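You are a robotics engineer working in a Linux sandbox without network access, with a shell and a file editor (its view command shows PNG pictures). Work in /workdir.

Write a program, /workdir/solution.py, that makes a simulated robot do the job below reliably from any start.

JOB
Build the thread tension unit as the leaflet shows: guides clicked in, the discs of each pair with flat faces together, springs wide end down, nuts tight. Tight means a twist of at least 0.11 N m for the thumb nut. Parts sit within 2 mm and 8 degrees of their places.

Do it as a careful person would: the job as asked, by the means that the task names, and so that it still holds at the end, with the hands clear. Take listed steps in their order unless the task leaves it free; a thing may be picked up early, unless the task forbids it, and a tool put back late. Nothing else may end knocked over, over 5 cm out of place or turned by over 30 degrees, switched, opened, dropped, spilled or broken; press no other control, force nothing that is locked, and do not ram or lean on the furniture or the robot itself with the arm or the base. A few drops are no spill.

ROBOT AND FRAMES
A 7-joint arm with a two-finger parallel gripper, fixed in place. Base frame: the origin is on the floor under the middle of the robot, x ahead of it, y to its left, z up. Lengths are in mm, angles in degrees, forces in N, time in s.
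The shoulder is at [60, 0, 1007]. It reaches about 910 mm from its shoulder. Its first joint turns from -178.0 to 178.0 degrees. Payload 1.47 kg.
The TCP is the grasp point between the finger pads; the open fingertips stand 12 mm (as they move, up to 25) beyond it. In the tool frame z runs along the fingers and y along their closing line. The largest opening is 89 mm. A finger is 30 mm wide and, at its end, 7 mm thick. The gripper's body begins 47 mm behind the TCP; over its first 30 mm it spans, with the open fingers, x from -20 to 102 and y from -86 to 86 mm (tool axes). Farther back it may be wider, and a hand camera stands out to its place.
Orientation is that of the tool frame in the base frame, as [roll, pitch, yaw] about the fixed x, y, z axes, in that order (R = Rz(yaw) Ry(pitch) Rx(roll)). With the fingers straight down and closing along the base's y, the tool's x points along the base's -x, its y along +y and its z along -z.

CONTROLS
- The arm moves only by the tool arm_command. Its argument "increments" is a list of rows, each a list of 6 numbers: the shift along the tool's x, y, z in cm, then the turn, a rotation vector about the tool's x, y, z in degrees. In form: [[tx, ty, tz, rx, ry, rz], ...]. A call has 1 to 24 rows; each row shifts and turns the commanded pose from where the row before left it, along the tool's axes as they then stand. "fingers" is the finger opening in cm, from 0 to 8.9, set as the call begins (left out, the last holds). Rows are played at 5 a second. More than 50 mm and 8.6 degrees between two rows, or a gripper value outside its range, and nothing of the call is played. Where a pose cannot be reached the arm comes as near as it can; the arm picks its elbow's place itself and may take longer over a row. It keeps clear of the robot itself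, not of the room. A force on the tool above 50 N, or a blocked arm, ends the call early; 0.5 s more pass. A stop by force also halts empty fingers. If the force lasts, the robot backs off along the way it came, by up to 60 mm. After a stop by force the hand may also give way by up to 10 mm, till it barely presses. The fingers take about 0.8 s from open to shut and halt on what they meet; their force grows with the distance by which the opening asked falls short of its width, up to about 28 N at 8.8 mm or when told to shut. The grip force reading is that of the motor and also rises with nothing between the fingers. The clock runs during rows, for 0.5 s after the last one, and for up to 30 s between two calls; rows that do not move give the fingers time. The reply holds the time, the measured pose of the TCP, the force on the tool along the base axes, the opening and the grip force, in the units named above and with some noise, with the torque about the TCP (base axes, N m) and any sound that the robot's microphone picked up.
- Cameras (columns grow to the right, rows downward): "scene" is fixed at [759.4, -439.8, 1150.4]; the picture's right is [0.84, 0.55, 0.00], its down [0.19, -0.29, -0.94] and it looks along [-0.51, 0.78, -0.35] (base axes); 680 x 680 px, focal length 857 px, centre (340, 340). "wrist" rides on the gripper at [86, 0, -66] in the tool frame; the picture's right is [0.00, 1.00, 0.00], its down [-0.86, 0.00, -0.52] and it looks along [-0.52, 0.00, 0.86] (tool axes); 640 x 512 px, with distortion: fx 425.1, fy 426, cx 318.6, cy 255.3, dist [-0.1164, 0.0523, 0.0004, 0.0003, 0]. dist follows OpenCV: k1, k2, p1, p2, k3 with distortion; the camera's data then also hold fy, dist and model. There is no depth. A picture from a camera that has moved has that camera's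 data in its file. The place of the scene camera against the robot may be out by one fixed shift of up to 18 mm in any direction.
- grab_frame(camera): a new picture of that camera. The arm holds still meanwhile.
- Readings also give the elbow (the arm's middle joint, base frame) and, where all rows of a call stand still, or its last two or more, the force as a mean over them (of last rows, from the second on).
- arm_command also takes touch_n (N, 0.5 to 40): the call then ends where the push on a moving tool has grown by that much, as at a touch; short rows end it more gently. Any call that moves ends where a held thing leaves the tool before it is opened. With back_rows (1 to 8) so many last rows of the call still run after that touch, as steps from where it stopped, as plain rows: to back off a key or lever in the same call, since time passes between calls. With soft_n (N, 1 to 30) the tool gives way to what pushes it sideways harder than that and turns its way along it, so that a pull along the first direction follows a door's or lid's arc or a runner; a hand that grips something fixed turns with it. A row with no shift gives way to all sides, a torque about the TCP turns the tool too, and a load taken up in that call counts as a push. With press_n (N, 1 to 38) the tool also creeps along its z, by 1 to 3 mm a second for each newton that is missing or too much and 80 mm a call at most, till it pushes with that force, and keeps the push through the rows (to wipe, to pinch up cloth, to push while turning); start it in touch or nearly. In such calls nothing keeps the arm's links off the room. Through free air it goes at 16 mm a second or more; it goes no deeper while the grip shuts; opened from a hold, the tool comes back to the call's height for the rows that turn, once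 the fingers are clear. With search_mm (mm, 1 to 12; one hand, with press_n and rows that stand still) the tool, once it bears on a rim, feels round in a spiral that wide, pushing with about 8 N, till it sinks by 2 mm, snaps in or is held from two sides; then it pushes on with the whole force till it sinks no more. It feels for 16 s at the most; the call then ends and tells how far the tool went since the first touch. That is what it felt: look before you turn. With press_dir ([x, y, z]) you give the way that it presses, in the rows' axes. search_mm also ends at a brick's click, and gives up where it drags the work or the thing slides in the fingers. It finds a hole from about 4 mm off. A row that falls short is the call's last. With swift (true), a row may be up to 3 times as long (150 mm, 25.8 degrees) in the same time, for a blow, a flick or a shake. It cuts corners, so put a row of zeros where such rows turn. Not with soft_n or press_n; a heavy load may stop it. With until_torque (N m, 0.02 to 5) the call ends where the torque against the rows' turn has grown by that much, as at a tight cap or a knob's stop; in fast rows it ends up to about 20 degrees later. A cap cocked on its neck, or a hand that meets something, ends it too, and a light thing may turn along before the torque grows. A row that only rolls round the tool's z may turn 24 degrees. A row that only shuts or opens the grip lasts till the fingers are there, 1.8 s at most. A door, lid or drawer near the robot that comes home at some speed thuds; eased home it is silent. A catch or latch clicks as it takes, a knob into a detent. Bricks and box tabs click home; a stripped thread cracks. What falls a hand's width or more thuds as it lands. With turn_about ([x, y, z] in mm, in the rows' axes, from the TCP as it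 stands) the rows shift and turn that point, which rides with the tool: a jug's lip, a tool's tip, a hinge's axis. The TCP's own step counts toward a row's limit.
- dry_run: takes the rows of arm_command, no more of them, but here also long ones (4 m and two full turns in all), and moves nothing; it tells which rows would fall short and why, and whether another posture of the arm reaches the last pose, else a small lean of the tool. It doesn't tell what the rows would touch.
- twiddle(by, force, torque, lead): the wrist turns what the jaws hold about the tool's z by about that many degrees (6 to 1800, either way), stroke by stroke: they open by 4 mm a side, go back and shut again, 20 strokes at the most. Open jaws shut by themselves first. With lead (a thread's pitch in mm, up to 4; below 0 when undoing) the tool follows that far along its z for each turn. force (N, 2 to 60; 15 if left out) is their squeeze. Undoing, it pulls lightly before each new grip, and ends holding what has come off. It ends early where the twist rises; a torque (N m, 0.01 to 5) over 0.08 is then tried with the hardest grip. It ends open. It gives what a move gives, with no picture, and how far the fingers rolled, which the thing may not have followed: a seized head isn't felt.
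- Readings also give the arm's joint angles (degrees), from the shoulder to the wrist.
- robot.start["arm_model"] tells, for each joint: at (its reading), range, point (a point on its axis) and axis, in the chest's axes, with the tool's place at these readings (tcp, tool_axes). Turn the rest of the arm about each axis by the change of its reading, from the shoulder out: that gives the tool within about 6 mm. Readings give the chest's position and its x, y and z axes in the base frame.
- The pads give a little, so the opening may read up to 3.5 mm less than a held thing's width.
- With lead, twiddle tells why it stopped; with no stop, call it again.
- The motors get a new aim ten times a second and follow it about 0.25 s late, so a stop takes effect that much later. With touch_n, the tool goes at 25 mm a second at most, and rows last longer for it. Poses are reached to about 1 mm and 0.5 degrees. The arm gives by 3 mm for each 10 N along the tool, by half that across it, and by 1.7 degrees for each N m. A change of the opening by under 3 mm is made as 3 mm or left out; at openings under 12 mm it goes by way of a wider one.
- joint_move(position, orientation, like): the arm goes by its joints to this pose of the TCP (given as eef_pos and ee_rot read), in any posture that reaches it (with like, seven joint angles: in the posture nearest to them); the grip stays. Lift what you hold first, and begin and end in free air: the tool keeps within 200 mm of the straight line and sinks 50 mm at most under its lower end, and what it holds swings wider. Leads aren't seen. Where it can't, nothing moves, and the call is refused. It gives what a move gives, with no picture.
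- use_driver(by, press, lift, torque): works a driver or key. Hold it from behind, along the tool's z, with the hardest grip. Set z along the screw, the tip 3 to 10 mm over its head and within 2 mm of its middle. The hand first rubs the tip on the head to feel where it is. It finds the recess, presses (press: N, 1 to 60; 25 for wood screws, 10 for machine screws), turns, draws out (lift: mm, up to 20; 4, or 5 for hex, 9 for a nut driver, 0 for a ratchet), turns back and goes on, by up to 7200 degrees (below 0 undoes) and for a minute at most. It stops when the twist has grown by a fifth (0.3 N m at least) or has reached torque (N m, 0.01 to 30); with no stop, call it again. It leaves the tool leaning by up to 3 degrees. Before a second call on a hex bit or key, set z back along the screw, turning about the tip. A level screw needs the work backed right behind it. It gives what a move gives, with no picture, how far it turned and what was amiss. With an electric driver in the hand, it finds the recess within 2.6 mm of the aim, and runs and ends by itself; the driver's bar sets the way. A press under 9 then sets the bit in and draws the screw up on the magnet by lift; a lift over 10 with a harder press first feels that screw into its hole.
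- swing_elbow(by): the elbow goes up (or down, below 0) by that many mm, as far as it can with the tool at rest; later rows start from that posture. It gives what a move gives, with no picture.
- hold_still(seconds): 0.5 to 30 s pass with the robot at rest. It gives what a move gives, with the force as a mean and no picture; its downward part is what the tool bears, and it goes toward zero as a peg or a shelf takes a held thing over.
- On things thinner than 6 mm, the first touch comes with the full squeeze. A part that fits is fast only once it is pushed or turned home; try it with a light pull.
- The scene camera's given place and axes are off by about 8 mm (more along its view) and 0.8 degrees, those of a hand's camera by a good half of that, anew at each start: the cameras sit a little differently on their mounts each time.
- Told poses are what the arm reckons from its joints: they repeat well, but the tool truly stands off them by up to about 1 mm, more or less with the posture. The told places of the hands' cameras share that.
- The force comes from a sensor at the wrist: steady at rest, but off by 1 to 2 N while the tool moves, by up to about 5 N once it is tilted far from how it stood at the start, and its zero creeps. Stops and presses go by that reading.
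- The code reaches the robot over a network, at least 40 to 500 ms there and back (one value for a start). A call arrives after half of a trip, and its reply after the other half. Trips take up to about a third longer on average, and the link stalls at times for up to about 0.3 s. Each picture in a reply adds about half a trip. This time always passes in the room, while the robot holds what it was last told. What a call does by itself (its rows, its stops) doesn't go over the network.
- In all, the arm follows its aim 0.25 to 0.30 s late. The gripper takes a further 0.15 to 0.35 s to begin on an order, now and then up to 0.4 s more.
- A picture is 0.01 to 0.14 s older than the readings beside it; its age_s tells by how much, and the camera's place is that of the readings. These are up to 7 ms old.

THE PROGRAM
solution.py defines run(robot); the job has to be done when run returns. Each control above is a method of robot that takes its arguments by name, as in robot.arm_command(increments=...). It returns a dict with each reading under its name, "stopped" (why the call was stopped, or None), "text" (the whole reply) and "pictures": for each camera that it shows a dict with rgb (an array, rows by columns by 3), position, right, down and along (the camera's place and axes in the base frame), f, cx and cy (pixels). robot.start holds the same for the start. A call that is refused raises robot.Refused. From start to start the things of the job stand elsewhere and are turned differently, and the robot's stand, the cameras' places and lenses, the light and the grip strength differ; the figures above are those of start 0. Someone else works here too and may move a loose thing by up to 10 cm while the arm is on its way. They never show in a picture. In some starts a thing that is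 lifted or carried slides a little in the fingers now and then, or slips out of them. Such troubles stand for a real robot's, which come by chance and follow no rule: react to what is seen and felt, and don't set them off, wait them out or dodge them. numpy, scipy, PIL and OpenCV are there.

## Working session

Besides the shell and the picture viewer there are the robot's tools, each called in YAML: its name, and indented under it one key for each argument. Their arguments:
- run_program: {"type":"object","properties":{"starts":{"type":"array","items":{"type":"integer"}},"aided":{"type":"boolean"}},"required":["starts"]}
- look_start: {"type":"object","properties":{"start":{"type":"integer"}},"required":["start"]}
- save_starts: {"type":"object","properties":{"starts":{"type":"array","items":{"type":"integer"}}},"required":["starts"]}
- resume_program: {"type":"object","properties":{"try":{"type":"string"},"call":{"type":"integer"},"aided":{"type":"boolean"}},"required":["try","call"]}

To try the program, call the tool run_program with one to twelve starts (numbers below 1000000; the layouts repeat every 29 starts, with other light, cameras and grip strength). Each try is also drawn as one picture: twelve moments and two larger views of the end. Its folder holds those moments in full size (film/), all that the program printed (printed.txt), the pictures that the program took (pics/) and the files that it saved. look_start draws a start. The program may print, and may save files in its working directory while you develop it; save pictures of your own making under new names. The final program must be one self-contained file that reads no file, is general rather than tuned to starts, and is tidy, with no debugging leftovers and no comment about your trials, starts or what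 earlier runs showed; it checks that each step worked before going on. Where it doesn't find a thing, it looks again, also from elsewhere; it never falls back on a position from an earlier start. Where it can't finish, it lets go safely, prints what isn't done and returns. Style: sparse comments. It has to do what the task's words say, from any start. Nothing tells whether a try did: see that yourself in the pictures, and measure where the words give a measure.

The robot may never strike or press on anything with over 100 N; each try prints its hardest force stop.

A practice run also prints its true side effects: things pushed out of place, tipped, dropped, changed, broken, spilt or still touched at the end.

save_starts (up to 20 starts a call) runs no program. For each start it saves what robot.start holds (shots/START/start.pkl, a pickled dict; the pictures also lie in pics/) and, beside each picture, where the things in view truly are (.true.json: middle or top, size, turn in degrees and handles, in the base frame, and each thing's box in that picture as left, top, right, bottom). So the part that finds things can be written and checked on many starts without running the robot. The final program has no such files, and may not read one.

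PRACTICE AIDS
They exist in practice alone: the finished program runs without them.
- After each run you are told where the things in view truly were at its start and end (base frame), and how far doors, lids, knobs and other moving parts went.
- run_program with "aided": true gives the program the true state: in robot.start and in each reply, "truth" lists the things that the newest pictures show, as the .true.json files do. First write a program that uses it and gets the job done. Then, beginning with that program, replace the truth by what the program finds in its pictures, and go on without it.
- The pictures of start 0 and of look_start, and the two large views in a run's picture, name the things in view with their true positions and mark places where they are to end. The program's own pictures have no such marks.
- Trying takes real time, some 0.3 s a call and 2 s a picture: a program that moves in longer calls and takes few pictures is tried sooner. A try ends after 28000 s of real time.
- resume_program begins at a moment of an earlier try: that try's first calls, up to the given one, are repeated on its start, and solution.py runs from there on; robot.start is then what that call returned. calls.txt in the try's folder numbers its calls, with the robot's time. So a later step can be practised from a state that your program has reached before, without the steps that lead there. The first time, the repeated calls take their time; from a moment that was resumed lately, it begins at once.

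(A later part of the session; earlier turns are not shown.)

```bash
cd /workdir; ls dev runs; wc -l dev/p*.py dev/dbg.py
```

```text
dev:
base.py
dbg.py
leaf.png
load.py
m1.png
m2.png
mk.sh
mont.py
mount0.pkl
o0.png
o1.png
o10.png
o11.png
o2.png
o3.png
o4.png
o5.png
o6.png
o7.png
o8.png
o9.png
p0.png
p1.png
p10.png
p11.png
p1_arm.py
p2.png
p2_see.py
p3.png
p3_survey.py
p4.png
p4_things.py
p5.png
p5_job.py
p6.png
p7.png
p8.png
p9.png
q0.png
q1.png
q2.png
q3.png
q4.png
q5.png
q6.png
q7.png
q8.png
q9.png
t1.py
t10.py
t11.py
t12.py
t13.py
t2.py
t3.py
t4.py
t5.py
t6.py
t7.py
t8.py
t9.py
tr.py
vis.py
x_guide.py
x_survey.py

runs:
002_start1
004_start0
005_start0
006_start0
007_start0
008_start0
009_start12
009_start16
009_start25
009_start3
009_start6
009_start8
010_start0
011_start0
012_start0
013_start0
014_start0
  385 dev/p1_arm.py
  219 dev/p2_see.py
  129 dev/p3_survey.py
  268 dev/p4_things.py
  396 dev/p5_job.py
   54 dev/dbg.py
 1451 total
```

```bash
cd /workdir; cat dev/p1_arm.py
```

```text
"""Builds the thread tension unit: two guides, then on each post felt, discs, collar, spring, stop washer, nut.

Lengths are mm and angles degrees, in the robot's base frame unless said otherwise.
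"""
from contextlib import suppress
from dataclasses import dataclass, replace
from functools import cached_property
from itertools import product

import cv2
import numpy as np
from scipy.optimize import least_squares
from scipy.spatial.transform import Rotation

TABLE = 740.0
UP = np.array([0.0, 0.0, 1.0])
MAT_TINT = (-0.34, -0.11)


class Trouble(Exception):
    """A step did not work, and the hand is free to try something else."""


class NoWay(Trouble):
    """The arm cannot get to any of the poses that would do."""


def wrap(angle):
    return (angle + 180.0) % 360.0 - 180.0


def unit(v):
    return v / np.linalg.norm(v, axis=-1, keepdims=True)


def heading(angle):
    return np.array([np.cos(np.radians(angle)), np.sin(np.radians(angle)), 0.0])


def bearing(v):
    return float(np.degrees(np.arctan2(v[1], v[0])))


def turned(rotvec):
    return cv2.Rodrigues(np.radians(np.asarray(rotvec, float)))[0]


def rotvec_of(R):
    return Rotation.from_matrix(R).as_rotvec(degrees=True)


def hand_axes(yaw, tilt=0.0):
    return turned([0, 0, yaw]) @ np.diag([1.0, -1.0, -1.0]) @ turned([0, tilt, 0])


def hand_angles(R):
    return bearing([-R[1, 1], R[0, 1]]), float(np.degrees(np.arcsin(R[2, 0])))


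@dataclass
class Hand:
    """yaw is the heading of the camera's side of the hand, and a positive tilt raises that side."""
    p: np.ndarray
    yaw: float
    tilt: float = 0.0
    opening: float = None

    @property
    def R(self):
        return hand_axes(self.yaw, self.tilt)

    def raised(self, by):
        return replace(self, p=self.p + by * UP)


def fingertip(opening):
    """How far the fingertips stand beyond the TCP; they swing on 55 mm links."""
    return np.sqrt(55.0 ** 2 - (opening / 2 - 9.0) ** 2) - 30.0


# ---------------------------------------------------------------- keeping clear

@dataclass
class Box:
    centre: np.ndarray
    axes: np.ndarray
    half: np.ndarray


def upright_box(xy, yaw, length, width, top):
    centre = np.array([xy[0], xy[1], (TABLE + top) / 2])
    return Box(centre, turned([0, 0, yaw]), np.array([length, width, top - TABLE]) / 2)


def box_distance(points, boxes):
    """Distance from each point to the nearest box."""
    centres, axes, halves = (np.array([getattr(b, k) for b in boxes]) for k in ('centre', 'axes', 'half'))
    out = np.abs((points[None] - centres[:, None]) @ axes) - halves[:, None]
    return (np.linalg.norm(np.maximum(out, 0), axis=2) + np.minimum(out.max(2), 0)).min(0)


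def finger_balls(opening):
    y, z = opening / 2, fingertip(opening)
    one = [(x, y + 3.5, z - back, 4) for x in (-11.5, -4, 4, 11.5) for back in (3.5, 12)]
    one += [(x, y + 6.5, z - back, 7.5) for x in (-8.5, 8.5) for back in (24, 36)]
    return np.array([(x, side * y, z, r) for x, y, z, r in one for side in (1, -1)])


def body_balls(opening):
    y, z = opening / 2, fingertip(opening)
    one = [(0, y + 14, z - 47, 11), (0, y + 24, z - 56, 11), (0, y + 34, z - 68, 13), (0, 30, -69, 23),
           (0, 10, -69, 23), (0, 22, -103, 32), (0, 14, -135, 39), (0, 14, -168, 42)]
    middle = [(93, 0, -77, 21), (68, 0, -98, 9), (48, 0, -114, 9), (-42, 0, -90, 20), (-42, 0, -112, 20),
              (0, 0, -210, 44), (0, 0, -252, 48)]
    return np.array([(x, side * y, z, r) for x, y, z, r in one for side in (1, -1)] + middle)


def ball_room(balls, p, R, boxes, table):
    centres = balls[:, :3] @ R.T + p
    room = box_distance(centres, boxes)
    if table:
        room = np.minimum(room, centres[:, 2] - TABLE)
    return float((room - balls[:, 3]).min())


def hand_room(p, R, opening, boxes):
    """Free room round the hand; the fingers count as 4 mm thinner and may come close to the table."""
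    return min(ball_room(finger_balls(opening), p, R, boxes, False) + 4, ball_room(body_balls(opening), p, R, boxes, True))


class Chain:
    """The arm's joints, moved as its controller moves them: by the least joint motion."""

    def __init__(self, start):
        model = start['arm_model']
        chest, axes = np.array(start['chest position']), np.array(start['chest axes']).T
        self.zero = np.array(model['at'])
        self.limits = np.array(model['range'])
        self.points = np.array(model['point']) @ axes.T + chest
        self.axes = unit(np.array(model['axis']) @ axes.T)
        self.tcp = axes @ np.array(model['tcp']) + chest
        self.tool = Rotation.from_matrix(axes @ np.array(model['tool_axes']).T).as_matrix()
        self.shoulder = self.points[0]

    def forward(self, q):
        R, shift, points, axes = np.eye(3), np.zeros(3), [], []
        for point, axis, angle in zip(self.points, self.axes, q - self.zero):
            points.append(R @ point + shift)
            axes.append(R @ axis)
            R = R @ turned(axis * angle)
            shift = points[-1] - R @ point
        return R @ self.tcp + shift, R @ self.tool, np.array(points), np.array(axes)

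    def step(self, q, p, R):
        """The joints at a nearby pose, or None where they cannot get there."""
        for _ in range(6):
            at, axes_now, points, axes = self.forward(q)
            error = np.r_[(p - at) / 1000, cv2.Rodrigues(R @ axes_now.T)[0].ravel()]
            if np.abs(error).max() < 5e-4:
                inside = np.all((q > self.limits[:, 0] + 3) & (q < self.limits[:, 1] - 3))
                return q if inside else None
            J = np.r_[np.cross(axes, at - points).T / 1000, axes.T]
            change = np.degrees(J.T @ np.linalg.solve(J @ J.T + 1e-6 * np.eye(6), error))
            if np.abs(change).max() > 25:
                return None
            q = q + change
        return None

    def may_reach(self, p, R):
        """A quick test on the distance of the last joint from the shoulder."""
        return 150 < np.linalg.norm(p - 247 * R[:, 2] - self.shoulder) < 715

    def forearm_balls(self, q):
        _, _, points, axes = self.forward(q)
        wrist = points[5]
        balls = [(*(wrist + side * 35 * axes[5]), 55) for side in (1, -1)]
        return np.array(balls + [(*(wrist - back * axes[4]), 60) for back in (70, 140, 210, 280)])


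class Arm:
    """Moves the hand. 'aim' is the commanded pose, from which the rows of a call count; 'doubt' is its covariance."""

    def __init__(self, robot, obstacles):
        self.robot, self.obstacles = robot, obstacles
        self.chain = Chain(robot.start)
        self.take(robot.start, anew=True)

    def take(self, reply, anew=False):
        self.reply = reply
        self.p = np.array(reply['eef_pos'], float)
        self.R = Rotation.from_euler('xyz', reply['ee_rot'], degrees=True).as_matrix()
        self.q = np.array(reply['joint angles'], float)
        self.opening = reply['gripper_width']
        self.force = np.array(reply.get('mean force', reply['contact_force']), float)
        self.heard = reply.get('heard') or ''
        if anew:
            self.aim, self.aim_axes = self.p, self.R
            self.doubt = np.diag([1.5] * 3 + [0.4] * 3) ** 2

    def azimuth(self, p):
        return bearing(p - self.chain.shoulder)

    def advance(self, p, R):
        """An error in the commanded turn grows into an error of place along the way."""
        spread = np.eye(6)
        spread[:3, 3:] = np.cross(np.radians(np.eye(3)), p - self.aim).T
        self.doubt = spread @ self.doubt @ spread.T + np.diag([0.03] * 3 + [0.004] * 3) ** 2
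        self.aim, self.aim_axes = p, R

    def reckon(self):
        """Corrects the aim by a reading taken at rest in free air."""
        error = np.r_[self.p - self.aim, rotvec_of(self.R @ self.aim_axes.T)]
        if np.abs(error[:3]).max() > 5 or np.abs(error[3:]).max() > 2:
            return self.take(self.reply, anew=True)
        gain = self.doubt @ np.linalg.inv(self.doubt + np.diag([0.4] * 3 + [0.2] * 3) ** 2)
        change = gain @ error
        self.aim, self.aim_axes = self.aim + change[:3], turned(change[3:]) @ self.aim_axes
        self.doubt = self.doubt - gain @ self.doubt

    def rows(self, poses):
        return [[*(R0.T @ (p - p0) / 10).tolist(), *rotvec_of(R0.T @ R).tolist()]
                for (p0, R0), (p, R) in zip([(self.aim, self.aim_axes)] + poses, poses)]

    def send(self, poses, rest=0, opening=None, **options):
        """Goes through the poses; True if that was ended early."""
        poses = list(poses)
        poses += [poses[-1] if poses else (self.aim, self.aim_axes)] * rest
        if opening is not None:
            options['fingers'] = float(np.clip(opening, 0, 89)) / 10
        for first in range(0, len(poses), 24):
            some = poses[first:first + 24]
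            self.take(self.robot.arm_command(increments=self.rows(some), **options))
            if any(key.startswith('out of reach') for key in self.reply):
                self.take(self.reply, anew=True)
                raise Trouble('a pose was out of reach')
            if self.reply['stopped'] or 'press_n' in options:
                self.resume(*some[-1])
                return bool(self.reply['stopped'])
            self.advance(*some[-1])
        return False

    def resume(self, p, R):
        """After a stop the commanded pose lies on the way to (p, R), as far as the tool got."""
        way = unit(p - self.aim + 1e-9 * UP)
        on_line = self.aim + way * ((self.p - self.aim) @ way)
        if np.linalg.norm(rotvec_of(R.T @ self.R)) > 1.0 or np.linalg.norm(rotvec_of(R.T @ self.aim_axes)) > 1.0:
            return self.take(self.reply, anew=True)
        kept = "on the row's line" in str(self.reply['stopped']) and np.linalg.norm(on_line - self.p) < 2.5
        self.advance(on_line if kept else self.p, R)
        self.doubt[:3, :3] += np.outer(way, way) if kept else 2 * np.eye(3)

    def line(self, p, R=None, step=40.0, start=None):
        p0, R0 = start or (self.aim, self.aim_axes)
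        turn = np.zeros(3) if R is None else rotvec_of(R0.T @ R)
        n = int(max(np.linalg.norm(p - p0) / step, np.linalg.norm(turn) / 8)) + 1
        return [(p0 + (p - p0) * k / n, R0 @ turned(turn * k / n)) for k in range(1, n + 1)]

    def move(self, p, R=None, step=40.0, rest=0, opening=None):
        """A straight move through free air."""
        self.free(self.line(np.asarray(p, float), R, step), rest, opening)

    def free(self, poses, rest=0, opening=None):
        if self.send(poses, rest, opening):
            raise Trouble('the hand met something on its way')
        if rest >= 2:
            self.reckon()

    def feel(self, p, force, step=2.0):
        """A straight move that ends at a touch; True if there was one."""
        return self.send(self.line(np.asarray(p, float), step=step), touch_n=force)

    def fingers(self, opening):
        self.send([], rest=3, opening=opening)
        for _ in range(3):
            before = self.opening
            if abs(before - opening) < 1:
                break
            self.send([], rest=1)
            if abs(self.opening - before) < 0.3:
                break
        return self.opening

    @property
    def hand(self):
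        return Hand(self.aim, *hand_angles(self.aim_axes), self.opening)

    def room(self, hand, boxes=None):
        return hand_room(hand.p, hand.R, self.opening if hand.opening is None else hand.opening,
                         boxes or self.obstacles())

    def arc(self, start, end):
        """Poses from one hand pose to another, round the shoulder and never through the last joint's end."""
        a, b = (np.array([np.hypot(*(hand.p - self.chain.shoulder)[:2]), self.azimuth(hand.p), hand.p[2],
                          wrap(hand.yaw - self.azimuth(hand.p)), hand.tilt]) for hand in (start, end))
        d = b - a
        length = np.linalg.norm([d[0], np.radians(d[1]) * max(a[0], b[0]), d[2]])
        n = int(max(length / 45, np.hypot(d[1] + d[3], d[4]) / 8)) + 1
        return [(np.r_[(self.chain.shoulder + reach * heading(azimuth))[:2], z], hand_axes(azimuth + yaw, tilt))
                for reach, azimuth, z, yaw, tilt in a + d * np.arange(1, n + 1)[:, None] / n]

    def rehearse(self, q, poses, opening, margin, boxes):
        """The joints at the end of the poses, or None if the arm would fall short or come too near a thing."""
        if q is None or any(hand_room(p, R, opening, boxes) < margin for p, R in poses):
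            return None
        for p, R in poses:
            q = self.chain.step(q, p, R)
            if q is None or ball_room(self.chain.forearm_balls(q), 0, np.eye(3), boxes, True) < 5:
                return None
        return q

    def playable(self, poses):
        stride = -(-len(poses) // 24)
        verdict = self.robot.dry_run(increments=self.rows(poses[::-stride][::-1])).get('would fall short')
        return not any(letter.isdigit() for letter in str(verdict))

    def route(self, goal, lift=0.0, clearance=5.0, ask=True):
        """The way up and the way on to `lift` over the goal, from where the hand can go straight down; or None."""
        boxes, here = self.obstacles(), self.hand
        opening = here.opening if goal.opening is None else goal.opening
        end = replace(goal.raised(lift), opening=opening)
        if self.room(goal, boxes) < clearance or not self.chain.may_reach(goal.p, goal.R):
            return None
        last = self.line(goal.p, step=8, start=(end.p, end.R)) if lift else []
        first_room, last_room = (min(self.room(hand, boxes) - 1, 10) for hand in (here, end))
        lowest, tries = max(here.p[2], end.p[2]), 0
        for reach, z in product((None, 420.0), [lowest] + [z for z in (815, 865, 910, 970, 1060) if z > lowest + 5]):
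            stops = [a, b] = [hand.raised(z - hand.p[2]) for hand in (here, end)]
            if reach:
                azimuth = self.azimuth((a.p + b.p) / 2)
                inner = np.r_[(self.chain.shoulder + reach * heading(azimuth))[:2], z]
                stops[1:1] = [Hand(inner, azimuth + hand.yaw - self.azimuth(hand.p), hand.tilt) for hand in (a, b)]
            up = self.arc(here, a) if z > here.p[2] + 1 else []
            across = [pose for u, v in zip(stops, stops[1:]) for pose in self.arc(u, v)]
            down = self.arc(b, end) if z > end.p[2] + 1 else []
            widest = max(opening, here.opening)
            margin = min(first_room, last_room) if z == lowest and len(across) < 3 else 16
            if any(hand_room(p, R, widest, boxes) < margin for p, R in [(a.p, a.R)] + across):
                continue
            q = self.q
            for leg in ((up, here.opening, first_room), (across, widest, margin), (down, opening, last_room),
                        (last, opening, clearance)):
                q = self.rehearse(q, *leg, boxes)
            if q is not None and (not ask or self.playable(up + across + down + last)):
                return up, across, down
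            tries += 1
            if tries == 5:
                break
        return None

    def travel(self, goals, lift=0.0, clearance=5.0, rest=3):
        """Goes to `lift` over the first goal that the arm can reach, and gives its number."""
        for attempt in range(2):
            for number, goal in enumerate(goals):
                way = self.route(goal, lift, clearance)
                if way:
                    up, across, down = way
                    if goal.opening is not None and abs(goal.opening - self.opening) > 1:
                        self.free(up)
                        self.free(across, max(0, 4 - len(across)), goal.opening)
                        up = across = []
                    self.free(up + across + down, rest)
                    return number
            if attempt or not any(self.room(goal) >= clearance for goal in goals):
                break
            self.straighten()
        raise NoWay('there is no clear way for the arm')

    def straighten(self):
        """Rises to where there is room and takes the plain posture, elbow up."""
        azimuth = self.azimuth(self.aim)
        home = Hand(self.chain.shoulder + 380 * heading(azimuth) + 40 * UP, azimuth)
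        for turn, tilt in ((0, 0), (self.hand.yaw - azimuth, 0), (self.hand.yaw - azimuth, self.hand.tilt)):
            way = self.route(replace(home, yaw=azimuth + turn, tilt=tilt))
            if way:
                self.free(sum(way, []))
                break
        else:
            if self.aim[2] < 930:
                return
        angles = Rotation.from_matrix(home.R).as_euler('xyz', degrees=True)
        try:
            self.take(self.robot.joint_move(position=home.p.tolist(), orientation=angles.tolist(),
                                            like=[azimuth, -20.0, 0.0, 120.0, 0.0, 80.0, 0.0]), anew=True)
        except self.robot.Refused:
            pass
```

```bash
cd /workdir; cat dev/p2_see.py dev/p3_survey.py
```

```text
# ---------------------------------------------------------------- pictures

@dataclass
class Mount:
    """The wrist camera in the tool frame."""
    p: np.ndarray
    R: np.ndarray
    zoom: float = 1.0

    def changed(self, x):
        return Mount(self.p + x[:3], self.R @ turned(x[3:6]), self.zoom * (1 + x[6] / 100))


def camera_axes(picture):
    return Rotation.from_matrix(np.c_[picture['right'], picture['down'], picture['along']]).as_matrix()


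def ramp(value, low, high):
    return np.clip((value - low) / (high - low), 0, 1)


def sample(image, pixels, outside=0.0):
    pixels = np.asarray(pixels, np.float32)
    grid = pixels if pixels.ndim == 3 else pixels.reshape(1, -1, 2)
    values = cv2.remap(image, grid[..., 0], grid[..., 1], cv2.INTER_LINEAR, borderValue=(outside,) * 3)
    return values if pixels.ndim == 3 else values[0]


class View:
    """A picture, with the pose (p, R) of what carried the camera."""

    def __init__(self, picture, p, R, mount, opening=None):
        self.p, self.R, self.mount, self.opening = p, R, mount, opening
        self.rgb = cv2.GaussianBlur(picture['rgb'].astype(np.float32), (0, 0), 0.7)
        self.focal = np.array([picture['f'], picture.get('fy', picture['f'])])
        self.middle = np.array([picture['cx'], picture['cy']])
        self.lens = np.array(picture.get('dist', np.zeros(5)), float)

    @property
    def eye(self):
        return self.p + self.R @ self.mount.p

    def to_tool(self, points):
        return (points - self.p) @ self.R

    def to_base(self, points):
        return points @ self.R.T + self.p

    def project(self, points):
        q = (self.to_tool(points) - self.mount.p) @ self.mount.R
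        x, y = np.moveaxis(np.clip(q[..., :2] / np.maximum(q[..., 2:], 1e-3), -1.5, 1.5), -1, 0)
        k1, k2, p1, p2 = self.lens[:4]
        r = x * x + y * y
        gain = 1 + k1 * r + k2 * r * r
        bent = np.stack([x * gain + 2 * p1 * x * y + p2 * (r + 2 * x * x),
                         y * gain + 2 * p2 * x * y + p1 * (r + 2 * y * y)], -1)
        return bent * self.focal * self.mount.zoom + self.middle

    def clear(self, margin=3):
        """1 where the picture shows the room, 0 on the fingers and at its rim."""
        mask = np.zeros(self.rgb.shape[:2], np.float32)
        mask[3:-3, 3:-3] = 1
        if self.opening is not None:
            y, z = self.opening / 2, fingertip(self.opening)
            for side in (1, -1):
                for inner, outer, back in ((0, 7, 0), (0, 15, 19), (2, 34, 36)):
                    corners = [(x, side * (y + out), z - up)
                               for x in (-15.5, 15.5) for out in (inner, outer) for up in (back, back + 35)]
                    hull = cv2.convexHull(self.project(self.to_base(np.array(corners))).round().astype(np.int32))
                    cv2.fillConvexPoly(mask, hull, 0)
                    cv2.polylines(mask, [hull], True, 0, max(1, 2 * margin))
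        return mask

    @cached_property
    def tone(self):
        """Log brightness, red against green and blue against green, all measured against the green mat."""
        red, green, blue = np.moveaxis(np.log(self.rgb + 6), 2, 0)
        tone = np.dstack([green, red - green, blue - green])
        mat = (tone[..., 1] < -0.2) & (tone[..., 2] < 0.05) & (tone[..., 1] < tone[..., 2]) & (green > 3.6)
        level = np.median(tone[mat], 0) if mat.sum() > 3000 else (4.6, *MAT_TINT)
        return tone - np.float32(level) + np.float32([0, *MAT_TINT])

    @cached_property
    def grain(self):
        """Strength and doubled direction of the edges, as a complex image."""
        root = np.sqrt(self.rgb + 6)
        gx, gy = (cv2.Sobel(root, -1, *order, scale=1 / 8) for order in ((1, 0), (0, 1)))
        doubled = ((gx + 1j * gy) ** 2).sum(2)
        doubled = doubled / (np.abs(doubled) + 0.15)
        pair = cv2.GaussianBlur(np.dstack([doubled.real, doubled.imag]).astype(np.float32), (0, 0), 1.0)
        return pair[..., 0] + 1j * pair[..., 1]

    def trace(self, edges, origin, axes):
        """Pixels and picture normals of edges (point, direction) that are given in a thing's own frame."""
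        points = edges[:, :3] @ axes.T + origin
        pixels = self.project(points)
        along = self.project(points + 0.1 * edges[:, 3:] @ axes.T) - pixels + 1e-9
        return pixels, unit(along[:, ::-1] * [1, -1])

    def best_shift(self, pixels, normals, reach, clear):
        """The shift of an outline that lays it best on the picture's edges, and its score."""
        pad = reach + 1
        grain = np.pad(self.grain * clear, pad)
        total = np.zeros((2 * reach + 1,) * 2)
        height, width = clear.shape
        for (u, v), (a, b) in zip(pixels.round().astype(int), normals):
            if 0 <= u < width and 0 <= v < height:
                total += (grain[v + 1:v + 2 * pad, u + 1:u + 2 * pad] * (a - 1j * b) ** 2).real
        row, column = np.unravel_index(total.argmax(), total.shape)
        return np.array([column, row]) - reach, total.max()

    def nearby_edges(self, pixels, normals, reach):
        """The sharpest step of colour along each normal, and whether there is one."""
        offsets = np.arange(-reach - 1, reach + 1.01, 0.5)
        profile = sample(self.rgb, pixels[:, None] + normals[:, None] * offsets[:, None])
        steps = np.linalg.norm(profile[:, 2:] - profile[:, :-2], axis=2)
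        before, here, after = steps[:, :-2], steps[:, 1:-1], steps[:, 2:]
        offsets = offsets[2:-2]
        worth = here * (here >= before) * (here >= after) / (1 + 2 * (offsets / reach) ** 2)
        k, i = np.arange(len(pixels)), worth.argmax(1)
        before, here, after = before[k, i], here[k, i], after[k, i]
        offset = offsets[i] + 0.25 * (before - after) / np.minimum(before - 2 * here + after, -1e-6)
        return pixels + normals * np.clip(offset, -reach - 1, reach + 1)[:, None], worth[k, i] > 4


# ---------------------------------------------------------------- outlines

def straight_edge(a, b, spacing=4.0):
    a, b = np.array(a, float), np.array(b, float)
    n = max(1, int(np.linalg.norm(b - a) / spacing))
    return np.c_[a + (b - a) * (np.arange(n)[:, None] + 0.5) / n, np.tile(unit(b - a), (n, 1))]


def oblong_edges(x0, x1, y0, y1, z, corner=3.0, spacing=4.0):
    return np.vstack([straight_edge((x0 + corner, y, z), (x1 - corner, y, z), spacing) for y in (y0, y1)] +
                     [straight_edge((x, y0 + corner, z), (x, y1 - corner, z), spacing / 2) for x in (x0, x1)])


def round_edge(centre, radius, n=None):
    n = n or int(10 + 2 * radius)
    angle = 2 * np.pi * np.arange(n) / n
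    c, s, o = np.cos(angle), np.sin(angle), np.zeros(n)
    return np.c_[np.array(centre) + radius * np.c_[c, s, o], -s, c, o]


def turned_edges(profile, eye, bore=0.0):
    """The edges that the eye sees of a turned part, given by (z, radius) from its foot up."""
    z, r = np.array(profile, float).T
    edges = [round_edge((0, 0, height), radius) for height, radius in profile]
    if bore:
        edges.append(round_edge((0, 0, z[-1] if eye[2] > z[-1] else z[0]), bore))
    for k in np.flatnonzero(np.diff(z) > 1):
        slope = (r[k + 1] - r[k]) / (z[k + 1] - z[k])
        cosine = (r[k] + slope * (eye[2] - z[k])) / max(np.hypot(*eye[:2]), 1e-6)
        if abs(cosine) < 1:
            for side in (1, -1):
                out = heading(bearing(eye) + side * np.degrees(np.arccos(cosine)))
                edges.append(straight_edge(r[k] * out + z[k] * UP, r[k + 1] * out + z[k + 1] * UP, 0.9))
    edges = np.vstack(edges)
    rays = edges[:, None, :3] + unit(eye - edges[:, None, :3]) * np.arange(0.6, 30, 0.6)[:, None]
    within = np.interp(rays[..., 2], z + 1e-6 * np.arange(len(z)), r, left=0, right=0) - 0.1
    return edges[~(np.linalg.norm(rays[..., :2], axis=2) < within).any(1)]


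@dataclass
class Fit:
    x: np.ndarray
    support: float
    count: int


def fit_outline(views, shape, pose, guesses, search, spread=None, stage=None):
    """Lays a thing's edges on the pictures.

    shape(eye) gives the edges in the thing's frame and pose(x, view) that frame. The fit starts from the best of
    the guesses, looking `search` pixels round it, and x is held to that guess within `spread`. stage(x) is called
    before x is used. The support is the share of the outline in view that was found.
    """
    def outline(view, x):
        origin, axes = pose(x, view)
        edges = shape((view.eye - origin) @ axes)
        return (edges, *view.trace(edges, origin, axes))

    def residuals(x):
        if stage:
            stage(x)
        out = []
        for view, (points, found, normals) in zip(views, matches):
            origin, axes = pose(x, view)
            out.append(((view.project(points @ axes.T + origin) - found) * normals).sum(1))
        return np.concatenate(out)

    masks = [view.clear() for view in views]
    trials = [[view.best_shift(*outline(view, np.array(guess, float))[1:], search, mask)
               for view, mask in zip(views, masks)] for guess in guesses]
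    best = int(np.argmax([sum(score for _, score in trial) for trial in trials]))
    x = first = np.array(guesses[best], float)
    shifts = [shift for shift, _ in trials[best]]
    spread = np.full(len(x), 50.0) if spread is None else np.array(spread, float)
    for reach in (5.0, 3.5, 2.5, 2.0):
        matches, count = [], 0
        for view, shift in zip(views, shifts):
            edges, pixels, normals = outline(view, x)
            found, ok = view.nearby_edges(pixels + shift, normals, reach)
            shown = sample(view.clear(), pixels + shift) > 0.99
            ok &= shown
            count += int(shown.sum())
            matches.append((edges[ok, :3], found[ok], normals[ok]))
        if sum(len(points) for points, _, _ in matches) < 4 * len(x):
            return Fit(x, 0.0, count)
        if np.any(shifts):
            x = least_squares(lambda x: np.r_[residuals(x), (x - first) / spread], x, loss='soft_l1').x
        x = least_squares(lambda x: np.r_[residuals(x), 0.3 * (x - first) / spread], x,
                          loss='cauchy', f_scale=reach / 5).x
        misses = np.abs(residuals(x))
        shifts = [np.zeros(2)] * len(views)
    return Fit(x, float((misses < 1).sum() / count), count)


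# ---------------------------------------------------------------- the bench from above

def greenness(tone):
    return ramp(-tone[..., 1], 0.12, 0.22) * ramp(tone[..., 2] - tone[..., 1], 0.0, 0.08) * ramp(-tone[..., 2], -0.12, -0.04)


def woodiness(tone):
    return ramp(tone[..., 1] - tone[..., 2], 0.14, 0.24) * ramp(tone[..., 1], 0.02, 0.08)


def paleness(tone):
    tint = np.hypot(tone[..., 1], tone[..., 2] + 0.03)
    return ramp(-tint, -0.2, -0.1) * ramp(tone[..., 0], -0.2, 0.2)


class Plan:
    """A square map, on which pictures are laid as if they showed one level plane."""

    def __init__(self, centre, half, cell):
        self.centre, self.cell = np.array([centre[0], centre[1], 0.0]), cell
        self.steps = np.arange(-int(half / cell), int(half / cell) + 1) * cell
        self.points = self.centre + np.dstack([*np.meshgrid(self.steps, self.steps), np.zeros((len(self.steps),) * 2)])

    def index(self, points):
        return (np.asarray(points)[..., :2] - self.centre[:2] - self.steps[0]) / self.cell

    def behind(self, boxes, eye, z):
        """The cells at height z that the boxes hide from the eye."""
        hidden = np.zeros(self.points.shape[:2], np.uint8)
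        for box in boxes:
            points = box.centre + (np.mgrid[-1:2:2, -1:2:2, -1:1:9j].reshape(3, -1).T * box.half) @ box.axes.T
            points = points[(points[:, 2] < eye[2] - 15)]
            if len(points) and points[:, 2].max() > z:
                points[:, 2] = np.maximum(points[:, 2], z)
                cast = eye + (points - eye) * (eye[2] - z) / (eye[2] - points[:, 2:])
                cv2.fillConvexPoly(hidden, cv2.convexHull(self.index(cast).round().astype(np.int32)), 1)
        return hidden > 0

    def lay(self, views, z, margin=3, boxes=()):
        """The tone of each cell, from the view that looks most squarely at it, and whether any saw it."""
        points = self.points + z * UP
        tone, best = np.zeros(points.shape, np.float32), np.zeros(points.shape[:2])
        for view in views:
            pixels = view.project(points)
            worth = (sample(view.clear(margin), pixels) > 0.99) / np.linalg.norm(points - view.eye, axis=2)
            worth[self.behind(boxes, view.eye, z)] = 0
            blur = 0.4 * self.cell * view.focal[0] / (view.eye[2] - z)
            tone[worth > best] = sample(cv2.GaussianBlur(view.tone, (0, 0), blur), pixels)[worth > best]
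            best = np.maximum(best, worth)
        return tone, best > 0

    def match(self, image, fields, angles, allowed):
        """Best place and angle of a pattern of fields (x, y, length, width, weight), and its score."""
        size, best = image.shape[::-1], (-np.inf, None, None)
        for angle in angles:
            turn = cv2.getRotationMatrix2D(tuple(self.index(self.centre)), float(angle), 1.0)
            upright = cv2.warpAffine(image.astype(np.float32), turn, size)
            score = 0
            for x, y, length, width, weight in fields:
                mean = cv2.blur(upright, tuple(2 * int(side / self.cell / 2) + 1 for side in (length, width)))
                score = score + weight * np.roll(mean, (-round(y / self.cell), -round(x / self.cell)), (0, 1))
            score[cv2.warpAffine(allowed.astype(np.uint8), turn, size) == 0] = -9
            row, column = np.unravel_index(score.argmax(), score.shape)
            if score[row, column] > best[0]:
                place = self.centre + turned([0, 0, angle]) @ [self.steps[column], self.steps[row], 0]
                best = (float(score[row, column]), place, float(angle))
        return best

    def match_oblong(self, image, length, width, allowed):
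        inner, outer = length * width, (length + 30) * (width + 30)
        fields = [(0, 0, length, width, outer / (outer - inner)),
                  (0, 0, length + 30, width + 30, -outer / (outer - inner))]
        angle = self.match(image, fields, np.arange(0, 180, 6), allowed)[2]
        return self.match(image, fields, angle + np.arange(-4, 4.1), allowed)

    def near(self, boxes, distance, z=TABLE + 5):
        if not boxes:
            return np.zeros(self.points.shape[:2], bool)
        return box_distance(self.points.reshape(-1, 3) + z * UP, boxes).reshape(self.points.shape[:2]) < distance


def find_mat(plan, tone, seen, shoulder):
    """The mat as a flat box whose x points away from the robot."""
    green = cv2.morphologyEx(((greenness(tone) > 0.5) & seen).astype(np.uint8), cv2.MORPH_OPEN, np.ones((3, 3)))
    count, labels, stats, _ = cv2.connectedComponentsWithStats(green)
    large = [k for k in range(1, count) if stats[k, cv2.CC_STAT_AREA] * plan.cell ** 2 > 3000]
    if not large:
        raise Trouble('the mat is not in sight')
    centre, (a, b), angle = cv2.minAreaRect(plan.points[np.isin(labels, large)][:, :2].astype(np.float32))
    away = bearing(np.r_[centre, 0] - shoulder)
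    yaw, depth, width = min(((angle + 90 * k, *((b, a) if k % 2 else (a, b))) for k in range(4)),
                            key=lambda option: abs(wrap(option[0] - away)))
    hidden = max(0.0, 480 - depth)
    return upright_box(np.r_[centre, 0] + heading(yaw) * hidden / 2, yaw, depth + hidden, width, TABLE + 1)


def find_leaflet(plan, tone, seen, mat):
    """The leaning board and the stand behind it."""
    green = greenness(tone) * seen
    image = ramp(-np.hypot(tone[..., 1], tone[..., 2] + 0.05), -0.22, -0.12) * seen - green
    fields = [(13, 0, 22, 410, 1.0), (-13, 0, 22, 420, -1.0), (3, 235, 26, 26, -0.2), (3, -235, 26, 26, -0.2)]
    allowed = plan.near([mat], 10) & ((plan.points - mat.centre) @ mat.axes[:, 0] > -120)
    yaw = plan.match(image, fields, bearing(mat.axes[:, 0]) + np.arange(-45, 46, 3), allowed)[2]
    score, foot, yaw = plan.match(image, fields, yaw + np.arange(-2, 2.1), allowed)
    if score < 1.0:
        raise Trouble('the leaflet is not in sight')
    axes = turned([0, 0, yaw]) @ turned([0, 18, 0])
    board = Box(foot + TABLE * UP + axes @ [10, 0, 155], axes, np.array([12, 218, 162.0]))
    return [board, upright_box(foot + 110 * heading(yaw), yaw, 200, 436, TABLE + 30),
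            upright_box(foot + 160 * heading(yaw), yaw, 130, 436, TABLE + 300)]


def find_surroundings(plan, tone, seen, mat):
    """Beyond each side of the mat stands either a wall or another bench with low things on it."""
    yaw, (depth, width, _) = bearing(mat.axes[:, 0]), 2 * mat.half
    boxes = [upright_box(mat.centre + mat.axes @ [depth / 2 + 270, 0, 0], yaw, 400, 3000, 2500)]
    for side in (1, -1):
        strip = upright_box(mat.centre + mat.axes @ [0, side * (width / 2 + 50), 0], yaw, depth, 50, TABLE + 10)
        cells = plan.near([strip], 1) & seen
        if cells.any() and np.mean(tone[cells][:, 2] > 0.15) > 0.4:
            boxes.append(upright_box(mat.centre + mat.axes @ [0, side * (width / 2 + 245), 0], yaw, depth, 400, 785))
            boxes.append(upright_box(mat.centre + mat.axes @ [0, side * (width / 2 + 345), 0], yaw, depth, 400, 850))
            boxes.append(upright_box(mat.centre + mat.axes @ [depth / 4, side * (width / 2 + 330), 0], yaw,
                                     depth / 2, 400, 1040))
        else:
            boxes.append(upright_box(mat.centre + mat.axes @ [0, side * (width / 2 + 270), 0], yaw, 3000, 400, 2500))
    return boxes
```

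```bash
cd /workdir; cat dev/p4_things.py
```

```text
# ---------------------------------------------------------------- the kit

@dataclass(frozen=True)
class Kind:
    """A turned part, the way up that it is fitted. Heights count from its foot.

    rims: (height, radius) of its edges. grip: where the fingertips hold it. peg: its foot over the table while it
    is on its peg. seat, release: its foot over the block's plate when fitted and when let go.
    """
    name: str
    width: float
    height: float
    rims: tuple
    bore: float = 0.0
    grip: float = 0.0
    peg: float = 21.0
    seat: float = 0.0
    release: float = 0.0

    def edges(self, eye):
        return turned_edges(self.rims, eye, self.bore)


GUIDE = Kind('guide', 14, 24, ((0, 1.8), (1.2, 3), (7, 3), (7, 7), (10, 7), (12, 4), (14.2, 4), (16, 7), (23.7, 7)),
             seat=-7.0)
FELT = Kind('felt washer', 18, 5, ((0.2, 8.85), (4.8, 8.8)), 3.4, grip=-1.0, release=2.5)
LOWER = Kind('lower disc', 30, 5, ((0, 14.8), (1.5, 15)), grip=-2.5, peg=18.0, seat=2.2, release=4.5)
UPPER = Kind('upper disc', 30, 5, ((3.2, 14.8), (4.8, 15)), grip=0.0, seat=7.2, release=9.0)
COLLAR = Kind('brass collar', 18.6, 5, ((0.2, 9.3), (4.9, 9.1)), 3.4, grip=-1.0, seat=9.2, release=15.0)
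SPRING = Kind('cone spring', 20, 15, ((1.3, 9.4), (15, 5.8)), grip=-2.0, seat=14.2, release=16.5)
STOP = Kind('stop washer', 18, 4, ((0, 8.8), (3.6, 8.8)), 3.4, grip=-1.5, seat=29.0, release=31.0)
NUT = Kind('thumb nut', 24, 14, ((3.6, 11.7), (13.8, 11.6)), 3.3, grip=2.0, seat=33.0)
STACK = (FELT, LOWER, UPPER, COLLAR, SPRING, STOP, NUT)

PLATE, POST_TOP, POST_X, HOLE_X = TABLE + 35.6, TABLE + 80, 31.0, 68.0
BOARD_ORDERS = (((UPPER, NUT, LOWER, SPRING), (STOP, FELT, COLLAR, None)),
                ((None, UPPER, NUT, LOWER), (STOP, SPRING, FELT, COLLAR)))


def likeness(kind, tone):
    """How well each colour suits a kind of part, from 0 to 1."""
    red, blue = tone[..., 1], tone[..., 2]
    if kind is FELT:
        return ramp(red, 0.3, 0.5) * ramp(blue, -0.35, -0.2)
    if kind is STOP:
        return ramp(blue, 0.15, 0.3)
    if kind is COLLAR:
        return ramp(-blue, 0.3, 0.45) * ramp(-red, -0.55, -0.4) * ramp(-blue - 2 * red, -0.1, 0.05)
    if kind is NUT:
        return ramp(-blue - 2 * red, 0.0, 0.08) * ramp(-blue, 0.1, 0.18) * ramp(red, -0.1, -0.03)
    return paleness(tone) if kind is GUIDE else ramp(-np.hypot(red, blue), -0.2, -0.1)


def shifted(edges, by):
    return edges + np.r_[by, 0, 0, 0]


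class Fixture:
    """A thing that stands flat on the table; its frame has its origin there."""

    def __init__(self, place, yaw):
        self.x = np.array([place[0], place[1], yaw])

    @staticmethod
    def pose(x, view=None):
        return np.array([x[0], x[1], TABLE]), turned([0, 0, x[2]])

    @property
    def yaw(self):
        return self.x[2]

    def at(self, x, y, z):
        origin, axes = self.pose(self.x)
        return origin + axes @ [x, y, z - TABLE]

    def box(self, x, y, length, width, top):
        return upright_box(self.at(x, y, TABLE), self.yaw, length, width, top)


class Block(Fixture):
    def __init__(self, place, yaw):
        super().__init__(place, yaw)
        self.guides = set()
        self.stacks = {1: [], -1: []}

    def post(self, side, z=POST_TOP):
        return self.at(side * POST_X, 0, z)

    def hole(self, side, z=PLATE):
        return self.at(side * HOLE_X, 0, z)

    def stack_top(self, side):
        return PLATE + max([kind.seat + kind.height for kind in self.stacks[side]], default=0)

    def edges(self, eye):
        edges = [oblong_edges(-82, 82, -31, 24, PLATE - TABLE)]
        for side in (1, -1):
            if side not in self.guides:
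                edges.append(round_edge((side * HOLE_X, 0, PLATE - TABLE), 3.4, 20))
            foot, top = np.array([side * POST_X, 0, self.stack_top(side) - TABLE + 4]), POST_TOP - TABLE
            if foot[2] < top - 5:
                post = turned_edges(((0, 3), (top - foot[2] - 1, 3), (top - foot[2], 2)), eye - foot)
                upright, tip = post[:, 5] > 0.5, post[:, 2] == top - foot[2]
                edges.append(shifted(np.r_[post[upright][::4], post[tip]], foot))
        return np.vstack(edges)

    def boxes(self):
        boxes = [self.box(0, 0, 170, 64, PLATE)]
        boxes += [self.box(side * HOLE_X, 0, 14, 14, PLATE + 18.5) for side in self.guides]
        for side, stack in self.stacks.items():
            boxes.append(self.box(side * POST_X, 0, 6, 6, POST_TOP))
            boxes += [self.box(side * POST_X, 0, kind.width, kind.width, PLATE + kind.seat + kind.height)
                      for kind in stack]
        return boxes


class Board(Fixture):
    """A peg board; 'parts' tells what is still on which peg."""
    LENGTH, WIDTH, TOP = 215.0, 115.0, TABLE + 11

    def __init__(self, place, yaw, order):
        super().__init__(place, yaw)
        self.parts = {(55 * i - 82.5, 60 * j - 30.0): kind for j, row in enumerate(order) for i, kind in enumerate(row)}

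    def edges(self, eye):
        edges = [oblong_edges(-self.LENGTH / 2, self.LENGTH / 2, -self.WIDTH / 2, self.WIDTH / 2, self.TOP - TABLE)]
        for peg, kind in self.parts.items():
            if kind:
                foot = np.array([*peg, kind.peg])
                edges.append(shifted(turned_edges(kind.rims, eye - foot, kind.bore if kind is NUT else 0), foot))
        return np.vstack(edges)

    def boxes(self):
        boxes = [self.box(0, 0, self.LENGTH, self.WIDTH, self.TOP)]
        for peg, kind in self.parts.items():
            width, top = (kind.width, max(kind.peg + kind.height, 28)) if kind else (12, 28)
            boxes.append(self.box(*peg, width, width, TABLE + top))
        return boxes


def find_boards(plan, views, allowed):
    """The two peg boards, each with the order of parts that its colours show."""
    tone, seen = plan.lay(views, Board.TOP, 30)
    wood = woodiness(tone) * seen
    boards = []
    for _ in range(2):
        score, place, yaw = plan.match_oblong(wood, Board.LENGTH, Board.WIDTH, allowed)
        if score < 0.5:
            raise Trouble('a peg board is not in sight')
        near = Plan(place, 140, 1.5)
        tone, _ = near.lay(views, TABLE + 25, 30)
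        colours = {kind: cv2.dilate(cv2.blur(likeness(kind, tone), (7, 7)), np.ones((11, 11)))
                   for kind in (FELT, STOP, COLLAR)}
        options = [Board(place, yaw + turn, order) for turn in (0, 180) for order in BOARD_ORDERS]
        scores = [sum(sample(colours[kind], near.index(board.at(*peg, TABLE)))[0]
                      for peg, kind in board.parts.items() if kind in colours) for board in options]
        if max(scores) < 1.2:
            raise Trouble('the parts on a peg board are not recognised')
        boards.append(options[int(np.argmax(scores))])
        allowed = allowed & ~plan.near(boards[-1].boxes()[:1], 40)
    return boards


def find_block(plan, views, allowed):
    tone, seen = plan.lay(views, PLATE, 30)
    score, place, yaw = plan.match_oblong(paleness(tone) * seen, 164, 55, allowed)
    if score < 0.5:
        raise Trouble('the block is not in sight')
    return Block(place, yaw)


def spots(plan, image, size, allowed, least):
    """Places where the image holds a patch of about this size, the clearest first."""
    image = image.astype(np.float32)
    sigma = 0.3 * size / plan.cell
    blur = cv2.GaussianBlur(image, (0, 0), sigma)
    xy = np.gradient(np.gradient(blur, axis=0), axis=1)
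    xx, yy = (np.gradient(np.gradient(blur, axis=k), axis=k) for k in (1, 0))
    roundness = -sigma ** 2 * ((xx + yy) / 2 + np.hypot((xx - yy) / 2, xy))
    peaks = (roundness == cv2.dilate(roundness, np.ones((2 * int(2 * sigma) + 1,) * 2))) & (roundness > least) & allowed
    order = np.argsort(-roundness[peaks])
    return plan.points[peaks][order], roundness[peaks][order]


def axes_along(yaw, pitch):
    """A frame whose z has this heading and rise."""
    return turned([0, 0, yaw]) @ turned([0, 90 - pitch, 0])


@dataclass
class Loose:
    """A part that rests on a level floor. x: its middle, and the heading and rise of its axis from foot to top."""
    kind: Kind
    floor: float
    x: np.ndarray = None

    def pose(self, x, view=None):
        axes = axes_along(x[2], x[3])
        z, r = np.array(self.kind.rims).T
        lowest = ((z - self.kind.height / 2) * axes[2, 2] - r * np.hypot(*axes[:2, 2])).min()
        return np.array([x[0], x[1], self.floor - lowest]) - axes[:, 2] * self.kind.height / 2, axes

    def along(self, height):
        foot, axes = self.pose(self.x)
        return foot + height * axes[:, 2]

    @property
    def centre(self):
        return self.along(self.kind.height / 2)

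    def box(self):
        return Box(self.centre, self.pose(self.x)[1], np.array([self.kind.width] * 2 + [self.kind.height]) / 2)


def colour_share(kind, view, foot, axes):
    """How much of a part, at this pose, shows the colour of its kind."""
    z, r = np.array(kind.rims).T
    points = np.vstack([round_edge((0, 0, h), 0.75 * np.interp(h, z, r), 10)[:, :3]
                        for h in np.linspace(z[0], z[-1], 7)[1:-1]])
    pixels = view.project(points @ axes.T + foot)
    shown = sample(view.clear(1), pixels) > 0.99
    return float(likeness(kind, sample(view.tone, pixels[shown])).mean()) if shown.sum() > 5 else 0.0


@dataclass
class Held:
    """A part between the fingers. x: the tool's x and z of its middle, and its turn about the tool's y."""
    kind: Kind
    x: np.ndarray

    def in_tool(self, x):
        axes = turned([0, 180 + x[2], 0])
        return np.array([x[0], 0, x[1]]) - axes[:, 2] * self.kind.height / 2, axes

    def pose(self, x, view):
        foot, axes = self.in_tool(x)
        return view.to_base(foot), view.R @ axes

    def upright(self, foot, yaw):
        """The hand pose at which the part stands upright with its foot there."""
        tilt = -wrap(self.x[2])
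        return Hand(foot - hand_axes(yaw, tilt) @ self.in_tool(self.x)[0], yaw, tilt)


@dataclass
class Pinch:
    """A way to take a loose part: by the spot at this height of its axis, which comes to the tool's x = across."""
    height: float
    width: float
    opening: float
    turn: float
    tilt: float = 0.0
    across: float = 0.0

    def depth(self, part):
        """How far the spot lies behind the fingertips when these are just over the floor."""
        sine, cosine = np.sin(np.radians(self.tilt)), np.cos(np.radians(self.tilt))
        return (part.along(self.height)[2] - part.floor - 1 - (15 * np.sign(self.tilt) + self.across) * sine) / cosine

    def hand(self, part):
        R = hand_axes(part.x[2] + self.turn, self.tilt)
        p = part.along(self.height) - R @ [self.across, 0, fingertip(self.width) - self.depth(part)]
        return Hand(p, part.x[2] + self.turn, self.tilt, self.opening)


BY_THE_HEAD = [Pinch(19.75, 14, opening, 180, 50, -9) for opening in (26, 20)]
```

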